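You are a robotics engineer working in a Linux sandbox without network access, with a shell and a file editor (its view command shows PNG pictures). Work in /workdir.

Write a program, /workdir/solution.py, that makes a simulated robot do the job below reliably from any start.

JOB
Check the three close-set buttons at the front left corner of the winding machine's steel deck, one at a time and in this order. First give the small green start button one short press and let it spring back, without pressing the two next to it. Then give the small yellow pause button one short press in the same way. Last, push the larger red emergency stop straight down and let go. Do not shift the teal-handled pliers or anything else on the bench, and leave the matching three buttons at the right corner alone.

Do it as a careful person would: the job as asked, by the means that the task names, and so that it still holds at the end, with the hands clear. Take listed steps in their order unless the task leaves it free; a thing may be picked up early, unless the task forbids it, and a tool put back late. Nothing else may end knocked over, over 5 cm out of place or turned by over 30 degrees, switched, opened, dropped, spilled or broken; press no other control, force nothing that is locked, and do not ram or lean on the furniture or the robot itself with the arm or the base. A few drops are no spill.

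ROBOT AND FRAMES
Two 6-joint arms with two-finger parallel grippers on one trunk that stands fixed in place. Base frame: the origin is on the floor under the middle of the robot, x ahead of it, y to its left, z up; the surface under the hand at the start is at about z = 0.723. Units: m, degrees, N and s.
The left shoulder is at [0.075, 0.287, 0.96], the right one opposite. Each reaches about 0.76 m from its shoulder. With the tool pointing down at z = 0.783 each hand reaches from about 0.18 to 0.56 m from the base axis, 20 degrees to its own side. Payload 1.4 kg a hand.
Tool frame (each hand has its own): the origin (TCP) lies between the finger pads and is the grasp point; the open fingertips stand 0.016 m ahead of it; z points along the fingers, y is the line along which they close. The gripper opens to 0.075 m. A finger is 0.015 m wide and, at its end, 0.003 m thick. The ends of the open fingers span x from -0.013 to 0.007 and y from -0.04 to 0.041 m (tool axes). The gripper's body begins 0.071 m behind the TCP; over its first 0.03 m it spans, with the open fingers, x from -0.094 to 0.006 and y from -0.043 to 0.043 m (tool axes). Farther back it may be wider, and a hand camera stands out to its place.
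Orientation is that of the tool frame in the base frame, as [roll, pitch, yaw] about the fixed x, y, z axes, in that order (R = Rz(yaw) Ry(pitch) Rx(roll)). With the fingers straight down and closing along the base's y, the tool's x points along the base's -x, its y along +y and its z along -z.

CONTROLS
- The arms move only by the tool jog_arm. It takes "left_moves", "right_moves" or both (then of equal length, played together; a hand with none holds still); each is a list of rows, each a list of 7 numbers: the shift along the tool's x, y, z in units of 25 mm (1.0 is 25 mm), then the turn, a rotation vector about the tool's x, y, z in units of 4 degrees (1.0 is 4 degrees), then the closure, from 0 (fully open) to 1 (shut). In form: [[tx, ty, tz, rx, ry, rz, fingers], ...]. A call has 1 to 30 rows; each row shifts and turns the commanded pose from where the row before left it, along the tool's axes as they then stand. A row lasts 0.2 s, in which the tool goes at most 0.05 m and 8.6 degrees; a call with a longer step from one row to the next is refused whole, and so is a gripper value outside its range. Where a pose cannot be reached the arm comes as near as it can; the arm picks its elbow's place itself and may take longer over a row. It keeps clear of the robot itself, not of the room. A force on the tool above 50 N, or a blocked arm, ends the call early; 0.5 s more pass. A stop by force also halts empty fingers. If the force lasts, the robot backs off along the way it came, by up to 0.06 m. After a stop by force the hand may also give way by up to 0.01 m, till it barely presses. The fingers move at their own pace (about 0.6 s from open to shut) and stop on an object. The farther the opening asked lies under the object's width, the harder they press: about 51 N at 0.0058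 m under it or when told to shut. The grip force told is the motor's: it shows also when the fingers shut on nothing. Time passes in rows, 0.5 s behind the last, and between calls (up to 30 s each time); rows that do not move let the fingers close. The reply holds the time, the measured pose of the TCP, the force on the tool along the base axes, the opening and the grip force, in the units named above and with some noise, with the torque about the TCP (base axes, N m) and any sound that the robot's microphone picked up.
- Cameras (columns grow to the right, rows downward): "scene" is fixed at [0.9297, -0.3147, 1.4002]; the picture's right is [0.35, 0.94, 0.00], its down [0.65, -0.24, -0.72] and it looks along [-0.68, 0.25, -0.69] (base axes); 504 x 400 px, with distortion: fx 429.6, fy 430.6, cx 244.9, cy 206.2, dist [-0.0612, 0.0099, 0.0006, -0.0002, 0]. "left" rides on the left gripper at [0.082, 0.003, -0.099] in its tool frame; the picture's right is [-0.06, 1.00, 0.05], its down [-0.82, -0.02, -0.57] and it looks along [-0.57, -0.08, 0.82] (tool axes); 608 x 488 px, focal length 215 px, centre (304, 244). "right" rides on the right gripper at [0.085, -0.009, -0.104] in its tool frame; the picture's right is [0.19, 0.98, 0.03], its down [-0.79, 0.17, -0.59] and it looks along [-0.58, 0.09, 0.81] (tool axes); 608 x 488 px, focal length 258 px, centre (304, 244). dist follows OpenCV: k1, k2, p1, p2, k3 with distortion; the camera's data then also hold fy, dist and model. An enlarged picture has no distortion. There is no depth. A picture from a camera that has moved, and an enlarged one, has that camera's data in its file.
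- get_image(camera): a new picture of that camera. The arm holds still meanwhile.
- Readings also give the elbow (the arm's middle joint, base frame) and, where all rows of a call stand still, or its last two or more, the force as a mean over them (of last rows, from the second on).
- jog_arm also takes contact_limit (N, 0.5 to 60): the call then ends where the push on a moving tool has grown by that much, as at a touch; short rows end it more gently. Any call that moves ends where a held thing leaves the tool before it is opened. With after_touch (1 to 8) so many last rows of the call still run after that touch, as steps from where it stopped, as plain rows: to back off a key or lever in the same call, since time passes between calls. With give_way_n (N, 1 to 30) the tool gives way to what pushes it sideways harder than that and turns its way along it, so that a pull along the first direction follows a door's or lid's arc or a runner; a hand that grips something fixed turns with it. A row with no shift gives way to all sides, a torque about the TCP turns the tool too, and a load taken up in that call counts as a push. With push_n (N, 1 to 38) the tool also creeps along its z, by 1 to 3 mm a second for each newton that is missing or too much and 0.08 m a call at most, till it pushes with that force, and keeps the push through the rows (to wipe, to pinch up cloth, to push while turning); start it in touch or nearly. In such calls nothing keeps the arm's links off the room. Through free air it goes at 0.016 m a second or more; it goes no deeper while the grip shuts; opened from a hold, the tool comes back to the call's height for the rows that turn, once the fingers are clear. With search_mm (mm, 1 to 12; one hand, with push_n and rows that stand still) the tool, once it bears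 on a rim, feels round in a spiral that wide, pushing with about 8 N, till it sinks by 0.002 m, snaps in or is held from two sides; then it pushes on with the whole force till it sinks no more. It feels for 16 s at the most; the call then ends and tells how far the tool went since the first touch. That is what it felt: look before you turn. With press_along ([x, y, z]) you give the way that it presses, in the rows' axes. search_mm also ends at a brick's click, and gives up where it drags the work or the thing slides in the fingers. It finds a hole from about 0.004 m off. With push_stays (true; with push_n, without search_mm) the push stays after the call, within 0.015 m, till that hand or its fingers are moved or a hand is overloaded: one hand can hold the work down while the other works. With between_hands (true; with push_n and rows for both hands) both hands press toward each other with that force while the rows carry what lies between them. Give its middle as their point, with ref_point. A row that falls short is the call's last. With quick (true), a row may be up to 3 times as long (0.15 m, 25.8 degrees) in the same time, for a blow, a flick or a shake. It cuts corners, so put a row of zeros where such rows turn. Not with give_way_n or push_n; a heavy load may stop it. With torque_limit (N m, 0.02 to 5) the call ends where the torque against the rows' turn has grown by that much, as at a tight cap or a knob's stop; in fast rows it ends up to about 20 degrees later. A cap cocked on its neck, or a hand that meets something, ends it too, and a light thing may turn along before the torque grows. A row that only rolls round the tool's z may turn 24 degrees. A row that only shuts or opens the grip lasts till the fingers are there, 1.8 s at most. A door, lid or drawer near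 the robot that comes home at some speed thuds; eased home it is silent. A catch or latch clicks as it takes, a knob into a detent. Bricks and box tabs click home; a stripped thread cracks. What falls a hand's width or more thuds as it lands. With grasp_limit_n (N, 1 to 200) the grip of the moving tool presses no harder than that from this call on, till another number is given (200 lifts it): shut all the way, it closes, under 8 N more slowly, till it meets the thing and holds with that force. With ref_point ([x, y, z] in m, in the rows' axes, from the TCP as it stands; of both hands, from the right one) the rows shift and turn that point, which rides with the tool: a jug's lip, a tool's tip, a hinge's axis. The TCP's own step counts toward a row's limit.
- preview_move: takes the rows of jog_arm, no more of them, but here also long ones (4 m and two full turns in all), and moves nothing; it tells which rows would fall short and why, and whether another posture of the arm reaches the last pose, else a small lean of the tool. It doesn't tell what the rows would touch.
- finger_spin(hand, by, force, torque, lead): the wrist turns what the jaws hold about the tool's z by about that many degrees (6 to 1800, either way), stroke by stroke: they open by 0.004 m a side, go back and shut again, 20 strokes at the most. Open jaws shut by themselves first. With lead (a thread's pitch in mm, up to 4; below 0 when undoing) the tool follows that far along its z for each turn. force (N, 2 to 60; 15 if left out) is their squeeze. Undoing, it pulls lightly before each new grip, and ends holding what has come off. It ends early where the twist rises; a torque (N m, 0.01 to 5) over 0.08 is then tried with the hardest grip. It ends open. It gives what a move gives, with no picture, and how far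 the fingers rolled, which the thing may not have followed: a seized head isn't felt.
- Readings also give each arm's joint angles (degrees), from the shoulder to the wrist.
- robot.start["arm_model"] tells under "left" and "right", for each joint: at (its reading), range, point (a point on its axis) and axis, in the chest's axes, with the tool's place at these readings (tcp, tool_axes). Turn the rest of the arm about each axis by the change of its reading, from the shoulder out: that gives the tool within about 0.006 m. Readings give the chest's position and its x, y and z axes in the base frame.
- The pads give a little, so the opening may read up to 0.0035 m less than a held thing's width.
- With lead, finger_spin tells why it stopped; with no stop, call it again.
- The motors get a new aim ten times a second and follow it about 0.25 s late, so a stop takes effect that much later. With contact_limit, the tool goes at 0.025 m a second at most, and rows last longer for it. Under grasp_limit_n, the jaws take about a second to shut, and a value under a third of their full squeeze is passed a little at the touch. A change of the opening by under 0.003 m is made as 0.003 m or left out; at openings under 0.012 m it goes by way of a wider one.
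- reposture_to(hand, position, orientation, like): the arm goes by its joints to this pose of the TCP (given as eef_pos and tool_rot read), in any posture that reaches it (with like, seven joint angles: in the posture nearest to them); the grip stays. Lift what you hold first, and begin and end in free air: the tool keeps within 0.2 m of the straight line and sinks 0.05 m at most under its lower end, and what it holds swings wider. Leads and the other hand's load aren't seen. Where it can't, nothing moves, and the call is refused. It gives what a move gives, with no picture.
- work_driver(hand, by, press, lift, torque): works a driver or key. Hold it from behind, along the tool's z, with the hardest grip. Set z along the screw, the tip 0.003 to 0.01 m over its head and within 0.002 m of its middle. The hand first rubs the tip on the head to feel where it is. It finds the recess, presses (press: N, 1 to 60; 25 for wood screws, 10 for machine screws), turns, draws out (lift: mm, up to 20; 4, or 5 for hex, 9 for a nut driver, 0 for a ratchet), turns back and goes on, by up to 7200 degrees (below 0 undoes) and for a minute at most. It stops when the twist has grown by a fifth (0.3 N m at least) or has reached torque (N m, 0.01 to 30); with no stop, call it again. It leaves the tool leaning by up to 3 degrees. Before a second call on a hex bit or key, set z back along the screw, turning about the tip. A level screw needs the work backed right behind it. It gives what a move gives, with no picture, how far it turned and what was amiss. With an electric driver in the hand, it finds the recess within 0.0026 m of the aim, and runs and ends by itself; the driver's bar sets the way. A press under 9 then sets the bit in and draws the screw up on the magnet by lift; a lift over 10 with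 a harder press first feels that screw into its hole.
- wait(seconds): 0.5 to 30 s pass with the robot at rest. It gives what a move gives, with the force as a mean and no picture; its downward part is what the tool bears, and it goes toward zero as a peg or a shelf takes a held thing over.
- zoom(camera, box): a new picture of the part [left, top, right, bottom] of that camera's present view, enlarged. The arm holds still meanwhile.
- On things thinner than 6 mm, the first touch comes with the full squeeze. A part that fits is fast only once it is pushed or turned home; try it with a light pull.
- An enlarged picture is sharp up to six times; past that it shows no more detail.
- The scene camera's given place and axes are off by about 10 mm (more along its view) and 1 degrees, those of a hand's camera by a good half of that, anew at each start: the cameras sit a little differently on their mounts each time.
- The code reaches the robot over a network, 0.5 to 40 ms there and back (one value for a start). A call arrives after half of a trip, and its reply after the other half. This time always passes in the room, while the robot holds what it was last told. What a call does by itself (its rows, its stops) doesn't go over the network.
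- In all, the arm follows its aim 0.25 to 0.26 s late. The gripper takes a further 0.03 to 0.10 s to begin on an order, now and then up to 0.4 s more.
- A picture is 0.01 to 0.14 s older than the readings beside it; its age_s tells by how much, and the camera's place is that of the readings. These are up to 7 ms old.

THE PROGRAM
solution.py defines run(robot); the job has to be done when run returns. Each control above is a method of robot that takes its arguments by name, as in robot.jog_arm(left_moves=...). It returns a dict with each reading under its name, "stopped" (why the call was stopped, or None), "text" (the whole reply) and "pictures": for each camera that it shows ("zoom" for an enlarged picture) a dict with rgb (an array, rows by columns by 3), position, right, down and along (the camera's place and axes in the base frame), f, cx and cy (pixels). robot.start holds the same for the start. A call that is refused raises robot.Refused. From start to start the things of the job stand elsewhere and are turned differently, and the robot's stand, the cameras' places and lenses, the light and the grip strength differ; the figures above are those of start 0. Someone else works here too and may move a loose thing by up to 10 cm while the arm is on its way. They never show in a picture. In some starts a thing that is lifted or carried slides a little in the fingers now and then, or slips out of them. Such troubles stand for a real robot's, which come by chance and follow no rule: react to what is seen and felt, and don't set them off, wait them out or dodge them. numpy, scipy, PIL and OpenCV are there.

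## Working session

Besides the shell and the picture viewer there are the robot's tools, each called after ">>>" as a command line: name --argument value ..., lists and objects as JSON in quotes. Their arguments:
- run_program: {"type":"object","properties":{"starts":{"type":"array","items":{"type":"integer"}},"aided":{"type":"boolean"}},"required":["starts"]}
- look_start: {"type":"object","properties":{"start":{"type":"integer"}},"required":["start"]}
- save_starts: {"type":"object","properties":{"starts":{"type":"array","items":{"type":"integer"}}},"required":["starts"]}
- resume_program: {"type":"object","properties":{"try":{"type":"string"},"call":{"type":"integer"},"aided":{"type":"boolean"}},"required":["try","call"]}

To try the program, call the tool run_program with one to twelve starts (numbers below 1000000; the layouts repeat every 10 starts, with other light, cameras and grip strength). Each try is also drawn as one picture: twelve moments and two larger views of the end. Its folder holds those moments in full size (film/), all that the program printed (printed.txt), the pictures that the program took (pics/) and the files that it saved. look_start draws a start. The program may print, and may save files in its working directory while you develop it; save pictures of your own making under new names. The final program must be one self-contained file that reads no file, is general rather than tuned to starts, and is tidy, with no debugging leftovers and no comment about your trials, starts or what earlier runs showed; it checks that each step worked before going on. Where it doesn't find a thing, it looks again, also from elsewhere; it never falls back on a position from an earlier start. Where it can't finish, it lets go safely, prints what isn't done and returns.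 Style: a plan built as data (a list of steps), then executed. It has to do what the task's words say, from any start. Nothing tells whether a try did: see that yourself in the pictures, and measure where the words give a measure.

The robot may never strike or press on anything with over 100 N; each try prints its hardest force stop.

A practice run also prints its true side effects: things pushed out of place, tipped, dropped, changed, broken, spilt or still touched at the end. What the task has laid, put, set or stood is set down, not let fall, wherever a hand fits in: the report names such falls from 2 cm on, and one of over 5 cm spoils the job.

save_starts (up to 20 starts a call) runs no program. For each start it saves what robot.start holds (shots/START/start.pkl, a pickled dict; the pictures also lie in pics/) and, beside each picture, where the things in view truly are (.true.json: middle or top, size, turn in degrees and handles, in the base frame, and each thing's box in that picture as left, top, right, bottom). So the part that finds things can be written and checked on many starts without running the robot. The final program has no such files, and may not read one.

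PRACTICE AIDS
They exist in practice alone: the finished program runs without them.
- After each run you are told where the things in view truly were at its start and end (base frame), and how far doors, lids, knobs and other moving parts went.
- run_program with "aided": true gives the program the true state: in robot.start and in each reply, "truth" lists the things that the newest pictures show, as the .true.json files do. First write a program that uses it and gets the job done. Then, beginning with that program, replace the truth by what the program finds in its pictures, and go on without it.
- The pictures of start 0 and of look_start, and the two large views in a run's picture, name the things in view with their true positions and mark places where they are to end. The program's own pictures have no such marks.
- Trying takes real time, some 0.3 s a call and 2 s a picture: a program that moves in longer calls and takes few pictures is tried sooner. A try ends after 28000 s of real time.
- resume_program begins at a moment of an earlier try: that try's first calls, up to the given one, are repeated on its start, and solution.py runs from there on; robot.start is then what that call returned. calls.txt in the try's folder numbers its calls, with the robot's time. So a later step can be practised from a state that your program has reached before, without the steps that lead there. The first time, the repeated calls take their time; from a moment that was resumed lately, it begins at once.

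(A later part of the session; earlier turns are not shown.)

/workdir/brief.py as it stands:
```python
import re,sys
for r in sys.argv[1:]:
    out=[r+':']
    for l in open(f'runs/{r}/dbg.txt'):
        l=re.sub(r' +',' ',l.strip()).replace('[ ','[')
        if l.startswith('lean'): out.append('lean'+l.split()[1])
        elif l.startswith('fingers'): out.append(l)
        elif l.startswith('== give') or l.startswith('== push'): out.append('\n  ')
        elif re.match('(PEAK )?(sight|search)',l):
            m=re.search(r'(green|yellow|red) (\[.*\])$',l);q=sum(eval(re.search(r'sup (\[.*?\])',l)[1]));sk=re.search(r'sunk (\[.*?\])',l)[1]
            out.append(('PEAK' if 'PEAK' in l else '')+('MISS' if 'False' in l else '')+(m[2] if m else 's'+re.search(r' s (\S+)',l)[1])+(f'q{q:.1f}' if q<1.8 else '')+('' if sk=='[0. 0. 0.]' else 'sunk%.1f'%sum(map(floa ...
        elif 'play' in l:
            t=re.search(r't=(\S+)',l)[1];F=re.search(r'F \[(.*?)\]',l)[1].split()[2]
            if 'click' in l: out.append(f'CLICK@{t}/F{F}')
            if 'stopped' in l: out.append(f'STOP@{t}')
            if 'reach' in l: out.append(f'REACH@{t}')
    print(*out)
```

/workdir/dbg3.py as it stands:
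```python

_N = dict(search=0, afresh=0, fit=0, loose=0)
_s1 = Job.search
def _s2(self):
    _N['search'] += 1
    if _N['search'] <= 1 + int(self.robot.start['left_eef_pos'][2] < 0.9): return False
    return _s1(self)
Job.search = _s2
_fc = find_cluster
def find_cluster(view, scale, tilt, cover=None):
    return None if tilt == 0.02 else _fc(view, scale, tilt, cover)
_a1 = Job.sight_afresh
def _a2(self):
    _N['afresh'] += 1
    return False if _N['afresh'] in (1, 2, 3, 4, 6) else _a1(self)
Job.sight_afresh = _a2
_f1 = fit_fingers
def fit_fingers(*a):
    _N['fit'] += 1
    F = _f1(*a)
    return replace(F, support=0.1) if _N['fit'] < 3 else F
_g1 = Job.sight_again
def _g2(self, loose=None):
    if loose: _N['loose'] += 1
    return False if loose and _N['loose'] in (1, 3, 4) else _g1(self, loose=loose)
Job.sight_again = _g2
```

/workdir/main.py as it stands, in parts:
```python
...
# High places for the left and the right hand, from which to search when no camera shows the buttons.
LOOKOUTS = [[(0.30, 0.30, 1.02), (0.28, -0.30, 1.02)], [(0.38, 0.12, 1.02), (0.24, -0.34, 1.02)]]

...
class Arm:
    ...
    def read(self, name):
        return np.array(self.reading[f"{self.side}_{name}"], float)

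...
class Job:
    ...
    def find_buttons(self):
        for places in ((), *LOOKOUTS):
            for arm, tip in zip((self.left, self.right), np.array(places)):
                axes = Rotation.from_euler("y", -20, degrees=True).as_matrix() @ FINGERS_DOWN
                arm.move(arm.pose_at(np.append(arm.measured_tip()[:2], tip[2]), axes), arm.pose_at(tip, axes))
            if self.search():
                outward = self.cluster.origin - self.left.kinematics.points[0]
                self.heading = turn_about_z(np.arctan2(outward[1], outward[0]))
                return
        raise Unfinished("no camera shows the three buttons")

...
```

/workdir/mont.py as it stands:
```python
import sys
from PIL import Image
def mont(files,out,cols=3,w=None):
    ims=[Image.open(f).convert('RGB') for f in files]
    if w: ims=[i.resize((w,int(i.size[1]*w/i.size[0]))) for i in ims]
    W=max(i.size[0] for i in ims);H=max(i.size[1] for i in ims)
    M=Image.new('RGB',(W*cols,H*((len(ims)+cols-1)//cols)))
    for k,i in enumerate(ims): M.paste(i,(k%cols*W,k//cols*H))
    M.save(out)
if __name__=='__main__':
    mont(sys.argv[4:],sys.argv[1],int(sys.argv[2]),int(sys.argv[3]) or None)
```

>>> run_program --starts '[12,11,13]' --aided true

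```text
start 12: the program ran to its end; ended at 69 s after 64 calls; force stops 0; side effects: none; picture: runs/009_start12/film.png
truly, at the start (base frame, m): left start button middle [0.433, -0.037, 0.713], slid to -0.0 (shut 0.0, open 0.004); left pause button middle [0.439, 0.017, 0.713], slid to -0.0 (shut 0.0, open 0.004); left emergency stop middle [0.461, -0.012, 0.722], slid to -0.0 (shut 0.0, open 0.005); cutting pliers middle [0.53, -0.04, 0.709], turned 77.0 degrees; wound stator middle [0.488, -0.197, 0.835], turned 125.0 degrees; grey spool stand middle [0.487, -0.222, 0.75], turned -96.0 degrees; left emergency stop head middle [0.461, -0.012, 0.726], turned to -0.0 degrees (shut 0.0, open 45.0); cutting pliers handle middle [0.51, -0.035, 0.708], turned to -0.0 degrees (shut 0.0, open -28.0); small green screwdriver middle [0.369, -0.373, 0.711], turned 46.0 degrees; orange wedge dish middle [0.47, -0.37, 0.709], turned -96.0 degrees; left wire guide carriage middle [0.662, -0.165, 0.76], slid to 0.0 (shut 0.0, open 0.028); slot liner middle [0.63, -0.387, 0.893], turned -100.0 degrees; long hex key middle [0.412, -0.452, 0.706], turned 165.0 degrees; short hex key middle [0.461, -0.434, 0.705], turned 168.0 degrees; slot liner clump middle [0.655, -0.372, 0.875], turned -93.0 degrees; shiny stator middle [0.697, -0.169, 0.807], turned -85.0 degrees
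truly, at the end (base frame, m): left start button middle [0.433, -0.037, 0.713], slid to -0.0 (shut 0.0, open 0.004); left pause button middle [0.439, 0.017, 0.713], slid to -0.0 (shut 0.0, open 0.004); left emergency stop middle [0.461, -0.012, 0.717], slid to 0.0045 (shut 0.0, open 0.005); cutting pliers middle [0.53, -0.04, 0.709], turned 77.0 degrees; left emergency stop head middle [0.461, -0.012, 0.721], turned to -0.0 degrees (shut 0.0, open 45.0); cutting pliers handle middle [0.51, -0.035, 0.708], turned to -0.0 degrees (shut 0.0, open -28.0); wound stator middle [0.488, -0.197, 0.835], turned 125.0 degrees; small green screwdriver middle [0.369, -0.373, 0.711], turned 46.0 degrees; grey spool stand middle [0.487, -0.222, 0.75], turned -96.0 degrees; right start button middle [0.38, -0.48, 0.713], slid to -0.0 (shut 0.0, open 0.004); orange wedge dish middle [0.47, -0.37, 0.709], turned -96.0 degrees; long hex key middle [0.412, -0.452, 0.706], turned 165.0 degrees; slot liner middle [0.63, -0.387, 0.893], turned -100.0 degrees; right emergency stop head middle [0.401, -0.509, 0.726], turned to -0.0 degrees (shut 0.0, open 45.0); right emergency stop middle [0.401, -0.509, 0.722], slid to -0.0 (shut 0.0, open 0.005); rusty wound stator middle [0.462, -0.481, 0.76], turned -165.0 degrees
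truly, parts that move: left start button slides from 0 (shut) to 4 (open) mm: -0 at the start, -0 to -0 on the way, -0 at the end; left pause button slides from 0 (shut) to 4 (open) mm: -0 at the start, -0 to -0 on the way, -0 at the end; left emergency stop slides from 0 (shut) to 5 (open) mm: -0 at the start, -0 to 4.5 on the way, 4.5 at the end; left emergency stop head turns from 0 (shut) to 45 (open) degrees: -0 at the start, -0 to 0.1 on the way, -0 at the end; cutting pliers handle turns from 0 (shut) to -28 (open) degrees: -0 at the start, -0 to -0 on the way, -0 at the end; left wire guide carriage slides from 0 (shut) to 28 (open) mm: 0 at the start, 0 to 0 on the way, 0 at the end; right start button slides from 0 (shut) to 4 (open) mm: -0 at the start, -0 to -0 on the way, -0 at the end; right emergency stop head turns from 0 (shut) to 45 (open) degrees: -0 at the start, -0 to -0 on the way, -0 at the end
Done.

start 11: the program ran to its end; ended at 9 s after 16 calls; force stops 0; side effects: none; picture: runs/009_start11/film.png
truly, at the start (base frame, m): left start button middle [0.649, -0.039, 0.83], slid to -0.0 (shut 0.0, open 0.004); left pause button middle [0.641, 0.023, 0.83], slid to -0.0 (shut 0.0, open 0.004); left emergency stop middle [0.673, -0.003, 0.84], slid to -0.0 (shut 0.0, open 0.005); cutting pliers middle [0.717, 0.0, 0.825], turned -86.0 degrees; dark paint tin middle [0.577, -0.251, 0.926], turned -97.0 degrees; insulation sheet middle [0.565, -0.26, 1.037], its own corners [[0.483, -0.211, 1.033], [0.537, -0.351, 1.034], [0.647, -0.309, 1.034], [0.593, -0.169, 1.036]], 100% lying open; paint tin lid middle [0.577, -0.251, 1.035], turned -97.0 degrees; left emergency stop head middle [0.673, -0.003, 0.845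], turned to -0.0 degrees (shut 0.0, open 45.0)
truly, at the end (base frame, m): left start button middle [0.649, -0.039, 0.83], slid to -0.0 (shut 0.0, open 0.004); left pause button middle [0.641, 0.023, 0.83], slid to -0.0 (shut 0.0, open 0.004); cutting pliers middle [0.717, 0.0, 0.825], turned -86.0 degrees; insulation sheet middle [0.565, -0.26, 1.037], its own corners [[0.483, -0.211, 1.033], [0.537, -0.351, 1.034], [0.647, -0.309, 1.034], [0.593, -0.169, 1.036]], 100% lying open; paint tin lid middle [0.577, -0.251, 1.035], turned -97.0 degrees; dark paint tin middle [0.577, -0.251, 0.926], turned -97.0 degrees; left emergency stop head middle [0.673, -0.003, 0.845], turned to -0.0 degrees (shut 0.0, open 45.0); cutting pliers handle middle [0.74, 0.001, 0.825], turned to -0.0 degrees (shut 0.0, open -28.0)
truly, parts that move: left start button slides from 0 (shut) to 4 (open) mm: -0 at the start, -0 to -0 on the way, -0 at the end; left pause button slides from 0 (shut) to 4 (open) mm: -0 at the start, -0 to -0 on the way, -0 at the end; left emergency stop slides from 0 (shut) to 5 (open) mm: -0 at the start, -0 to -0 on the way, -0 at the end; left emergency stop head turns from 0 (shut) to 45 (open) degrees: -0 at the start, -0 to -0 on the way, -0 at the end; cutting pliers handle turns from 0 (shut) to -28 (open) degrees: -0 at the start, -0 to -0 on the way, -0 at the end
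Stopped: no camera shows the three buttons.
Not done: find the three buttons at the left corner; move the right hand out of the way; bring the left hand to the buttons; find the fingertip in the hand camera; look at the buttons from close by; give the green start button one short press; give the yellow pause button one short press; push the red emergency stop down and let go; take the hand clear.

start 13: the program ran to its end; ended at 71 s after 65 calls; force stops 0; side effects: none; picture: runs/009_start13/film.png
truly, at the start (base frame, m): left start button middle [0.514, 0.001, 0.721], slid to -0.0 (shut 0.0, open 0.004); left pause button middle [0.511, 0.056, 0.721], slid to -0.0 (shut 0.0, open 0.004); left emergency stop middle [0.538, 0.03, 0.73], slid to -0.0 (shut 0.0, open 0.005); cutting pliers middle [0.578, 0.013, 0.717], turned -103.0 degrees; wound stator middle [0.594, -0.15, 0.845], turned 134.0 degrees; left emergency stop head middle [0.538, 0.03, 0.734], turned to -0.0 degrees (shut 0.0, open 45.0); grey spool stand middle [0.597, -0.175, 0.759], turned -87.0 degrees; small green screwdriver middle [0.492, -0.315, 0.719], turned 88.0 degrees; cutting pliers handle middle [0.598, 0.008, 0.717], turned to -0.0 degrees (shut 0.0, open -28.0); orange wedge dish middle [0.604, -0.326, 0.717], turned -87.0 degrees
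truly, at the end (base frame, m): left start button middle [0.514, 0.001, 0.721], slid to -0.0 (shut 0.0, open 0.004); left pause button middle [0.511, 0.056, 0.721], slid to -0.0 (shut 0.0, open 0.004); left emergency stop middle [0.538, 0.03, 0.726], slid to 0.0045 (shut 0.0, open 0.005); cutting pliers middle [0.578, 0.013, 0.717], turned -103.0 degrees; left emergency stop head middle [0.538, 0.03, 0.73], turned to -0.0 degrees (shut 0.0, open 45.0); cutting pliers handle middle [0.598, 0.008, 0.717], turned to -0.0 degrees (shut 0.0, open -28.0); wound stator middle [0.594, -0.15, 0.845], turned 134.0 degrees; grey spool stand middle [0.597, -0.175, 0.759], turned -87.0 degrees; small green screwdriver middle [0.492, -0.315, 0.719], turned 88.0 degrees; left wire guide carriage middle [0.763, -0.091, 0.769], slid to 0.0 (shut 0.0, open 0.028); shiny stator middle [0.798, -0.089, 0.817], turned -54.0 degrees; right start button middle [0.532, -0.45, 0.721], slid to -0.0 (shut 0.0, open 0.004); left chuck middle [0.798, -0.089, 0.76], turned to 21.8 degrees (shut 0.0, open 360.0); long hex key middle [0.558, -0.42, 0.714], turned -170.0 degrees
truly, parts that move: left start button slides from 0 (shut) to 4 (open) mm: -0 at the start, -0 to -0 on the way, -0 at the end; left pause button slides from 0 (shut) to 4 (open) mm: -0 at the start, -0 to -0 on the way, -0 at the end; left emergency stop slides from 0 (shut) to 5 (open) mm: -0 at the start, -0 to 4.5 on the way, 4.5 at the end; left emergency stop head turns from 0 (shut) to 45 (open) degrees: -0 at the start, -0 to -0 on the way, -0 at the end; cutting pliers handle turns from 0 (shut) to -28 (open) degrees: -0 at the start, -0 to -0 on the way, -0 at the end; right start button slides from 0 (shut) to 4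 (open) mm: -0 at the start, -0 to -0 on the way, -0 at the end; left wire guide carriage slides from 0 (shut) to 28 (open) mm: 0 at the start, 0 to 0 on the way, 0 at the end; left chuck turns from 0 (shut) to 360 (open) degrees: 0 at the start, 0 to 21.8 on the way, 21.8 at the end
Done.
```

```bash
cd /workdir && python3 brief.py 009_start{12,13}; ls runs/009_start11/pics/*.png | tail -n +4 | xargs python3 mont.py pics/a.png 6 210;  ls runs/009_start11/pics/*.png | tail -n +4 | xargs -n1 basename | tr '\n' ' '
```

```text
009_start12: s0.922 lean0 lean0 lean0 lean0 lean0 lean0 s0.925 lean12 fingers [1.7 -3.5 -16.3] 0.72 lean14 fingers [1.7 -3.5 -16.3] 0.76 lean6 fingers [1.6 -3.3 -16.5] 0.78 lean4 lean4 [-3.4 6.8 74.5] 
   [1.9 -1.2 24.8] [1.1 -1.2 9.5] CLICK@44.7/F-1.1 lean6 [-0.9 13.4 65.4]sunk-0.3 
   [5.3 -0.1 24.5] [-1. -0.5 10.6] CLICK@52.2/F-1.3 lean4 lean0 [-0.6 31.5 88.9]sunk0.6 
   [2.1 -1.1 27.2] [-0. -1.3 9.3] CLICK@63.8/F17.3 [-3.8 8.9 47.1]sunk4.6 lean4
009_start13: s0.952 lean16 lean16 lean16 lean8 lean18 lean2 s0.945 lean18 fingers [0.1 0.8 1.2] 0.92 lean20 fingers [0.1 0.8 0.9] 0.84 lean12 fingers [0. 0.8 1.1] 0.82 lean12 lean14 [-3.3 -8.2 55.7] 
   [5.4 0.9 28.2] [-3.3 1.3 5.4] [0.6 1. 11.9] CLICK@45.8/F-2. lean14 [-6.3 -3.3 54.2]sunk0.0 
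   [5.5 -0.7 26.9] [0.4 -0.8 10.7] CLICK@53.3/F-2.1 lean14 lean6 [-4.7 17.5 91.7]sunk0.3 
   [1.5 0.7 26.5] [2.1 0.5 9.9] CLICK@65.8/F17.5 [-3.7 -0.4 40.5]sunk4.6 lean12
006_scene.png 007_zoom.png 008_zoom.png 009_zoom.png 010_left.png 011_zoom.png 012_zoom.png 013_zoom.png 014_zoom.png 015_right.png 016_zoom.png 017_zoom.png 
```

View /workdir/pics/a.png

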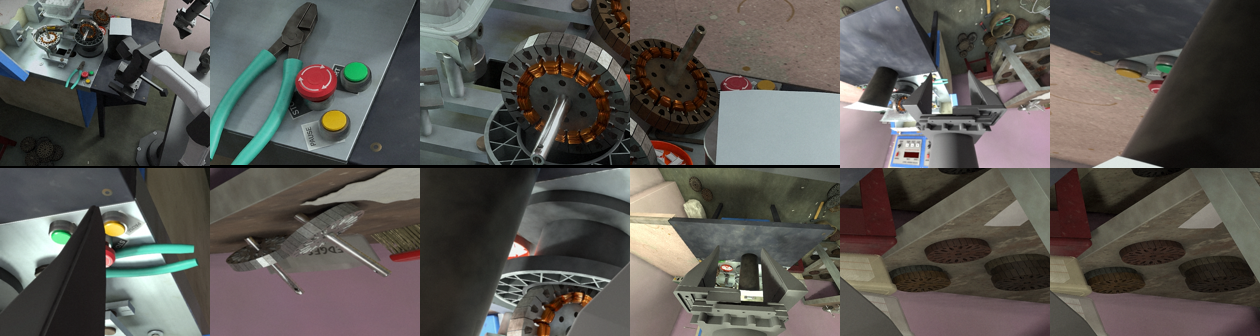

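```bash
cd /workdir && python3 - <<'E'
s=open('main.py').read()
def rep(a,b):
    global s
    assert s.count(a)==1,(s.count(a),a)
    s=s.replace(a,b)
rep('"y", -20,','"y", -42,')
rep('[[(0.30, 0.30, 1.02), (0.28, -0.30, 1.02)], [(0.38, 0.12, 1.02), (0.24, -0.34, 1.02)]]','[[(0.40, 0.24, 1.02), (0.36, -0.30, 1.02)], [(0.44, 0.10, 1.04), (0.34, -0.22, 1.04)]]')
open('main.py','w').write(s)
E
cat main.py dbg.py dbg3.py > solution.py
```

```text
(no output)
```

>>> run_program --starts '[11,10]' --aided true

```text
start 11: the program ran to its end; ended at 78 s after 65 calls; force stops 1, the hardest at 50 N; side effects: none; picture: runs/010_start11/film.png
truly, at the start (base frame, m): left start button middle [0.649, -0.039, 0.83], slid to -0.0 (shut 0.0, open 0.004); left pause button middle [0.641, 0.023, 0.83], slid to -0.0 (shut 0.0, open 0.004); left emergency stop middle [0.673, -0.003, 0.84], slid to -0.0 (shut 0.0, open 0.005); cutting pliers middle [0.717, 0.0, 0.825], turned -86.0 degrees; dark paint tin middle [0.577, -0.251, 0.926], turned -97.0 degrees; insulation sheet middle [0.565, -0.26, 1.037], its own corners [[0.483, -0.211, 1.033], [0.537, -0.351, 1.034], [0.647, -0.309, 1.034], [0.593, -0.169, 1.036]], 100% lying open; paint tin lid middle [0.577, -0.251, 1.035], turned -97.0 degrees; left emergency stop head middle [0.673, -0.003, 0.845], turned to -0.0 degrees (shut 0.0, open 45.0)
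truly, at the end (base frame, m): left start button middle [0.649, -0.039, 0.83], slid to -0.0 (shut 0.0, open 0.004); left pause button middle [0.641, 0.023, 0.83], slid to -0.0 (shut 0.0, open 0.004); left emergency stop middle [0.673, -0.003, 0.835], slid to 0.0052 (shut 0.0, open 0.005); cutting pliers middle [0.717, 0.0, 0.825], turned -86.0 degrees; left emergency stop head middle [0.673, -0.003, 0.84], turned to -0.0 degrees (shut 0.0, open 45.0); insulation sheet middle [0.565, -0.26, 1.037], its own corners [[0.483, -0.211, 1.033], [0.537, -0.351, 1.034], [0.647, -0.309, 1.034], [0.593, -0.169, 1.036]], 100% lying open; paint tin lid middle [0.577, -0.251, 1.035], turned -97.0 degrees; cutting pliers handle middle [0.74, 0.001, 0.825], turned to -0.0 degrees (shut 0.0, open -28.0); dark paint tin middle [0.577, -0.251, 0.926], turned -97.0 degrees; wound stator middle [0.751, -0.203, 0.971], turned 137.0 degrees; grey spool stand middle [0.756, -0.232, 0.873], turned -84.0 degrees; left wire guide carriage middle [0.938, -0.124, 0.884], slid to 0.0 (shut 0.0, open 0.032)
truly, parts that move: left start button slides from 0 (shut) to 4 (open) mm: -0 at the start, -0 to -0 on the way, -0 at the end; left pause button slides from 0 (shut) to 4 (open) mm: -0 at the start, -0 to -0 on the way, -0 at the end; left emergency stop slides from 0 (shut) to 5 (open) mm: -0 at the start, -0 to 5.2 on the way, 5.2 at the end; left emergency stop head turns from 0 (shut) to 45 (open) degrees: -0 at the start, -0 to -0 on the way, -0 at the end; cutting pliers handle turns from 0 (shut) to -28 (open) degrees: -0 at the start, -0 to -0 on the way, -0 at the end; left wire guide carriage slides from 0 (shut) to 32 (open) mm: 0 at the start, 0 to 0 on the way, 0 at the end; left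 chuck turns from 0 (shut) to 360 (open) degrees: -0 at the start, -0 to 21.9 on the way, 21.9 at the end; left chuck screw turns from 0 (shut) to 360 (open) degrees: 0 at the start, 0 to 0 on the way, 0 at the end
Done.

start 10: the program ran to its end; ended at 77 s after 72 calls; force stops 0; side effects: none; picture: runs/010_start10/film.png
truly, at the start (base frame, m): left start button middle [0.463, -0.099, 0.732], slid to -0.0 (shut 0.0, open 0.004); left pause button middle [0.467, -0.044, 0.732], slid to -0.0 (shut 0.0, open 0.004); left emergency stop middle [0.49, -0.073, 0.741], slid to -0.0 (shut 0.0, open 0.005); cutting pliers middle [0.556, -0.1, 0.728], turned -130.0 degrees; wound stator middle [0.523, -0.261, 0.858], turned 127.0 degrees; grey spool stand middle [0.523, -0.287, 0.77], turned -95.0 degrees; copper wire reel middle [0.308, -0.464, 0.776], turned 123.0 degrees; left emergency stop head middle [0.49, -0.073, 0.746], turned to -0.0 degrees (shut 0.0, open 45.0); small green screwdriver middle [0.419, -0.43, 0.782], turned -14.0 degrees; cutting pliers handle middle [0.572, -0.114, 0.728], turned to -0.0 degrees (shut 0.0, open -28.0); orange wedge dish middle [0.51, -0.438, 0.728], turned -95.0 degrees
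truly, at the end (base frame, m): left start button middle [0.463, -0.099, 0.732], slid to -0.0 (shut 0.0, open 0.004); left pause button middle [0.467, -0.044, 0.732], slid to -0.0 (shut 0.0, open 0.004); left emergency stop middle [0.49, -0.073, 0.737], slid to 0.0046 (shut 0.0, open 0.005); cutting pliers middle [0.556, -0.1, 0.728], turned -130.0 degrees; left emergency stop head middle [0.49, -0.073, 0.741], turned to -0.0 degrees (shut 0.0, open 45.0); wound stator middle [0.523, -0.261, 0.858], turned 127.0 degrees; copper wire reel middle [0.308, -0.464, 0.776], turned 123.0 degrees; small green screwdriver middle [0.419, -0.43, 0.782], turned -14.0 degrees; cutting pliers handle middle [0.572, -0.114, 0.728], turned to -0.0 degrees (shut 0.0, open -28.0); grey spool stand middle [0.523, -0.287, 0.77], turned -95.0 degrees; slot liner middle [0.675, -0.408, 0.916], turned -81.0 degrees; orange wedge dish middle [0.51, -0.438, 0.728], turned -95.0 degrees; long hex key middle [0.414, -0.528, 0.725], turned -152.0 degrees; slot liner middle [0.674, -0.452, 0.916], turned -99.0 degrees; slot liner middle [0.699, -0.404, 0.916], turned -75.0 degrees; right start button middle [0.421, -0.553, 0.732], slid to -0.0 (shut 0.0, open 0.004)
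truly, parts that move: left start button slides from 0 (shut) to 4 (open) mm: -0 at the start, -0 to -0 on the way, -0 at the end; left pause button slides from 0 (shut) to 4 (open) mm: -0 at the start, -0 to -0 on the way, -0 at the end; left emergency stop slides from 0 (shut) to 5 (open) mm: -0 at the start, -0 to 4.6 on the way, 4.6 at the end; left emergency stop head turns from 0 (shut) to 45 (open) degrees: -0 at the start, -0 to 0.1 on the way, -0 at the end; cutting pliers handle turns from 0 (shut) to -28 (open) degrees: -0 at the start, -0 to -0 on the way, -0 at the end; right start button slides from 0 (shut) to 4 (open) mm: -0 at the start, -0 to -0 on the way, -0 at the end; left wire guide carriage slides from 0 (shut) to 29 (open) mm: 0 at the start, 0 to 0 on the way, 0 at the end; left chuck turns from 0 (shut) to 360 (open) degrees: 0 at the start, 0 to 0 on the way, 0 at the end
Done.
```

```bash
cd /workdir && cat main.py dbg.py > solution.py
```

```text
(no output)
```

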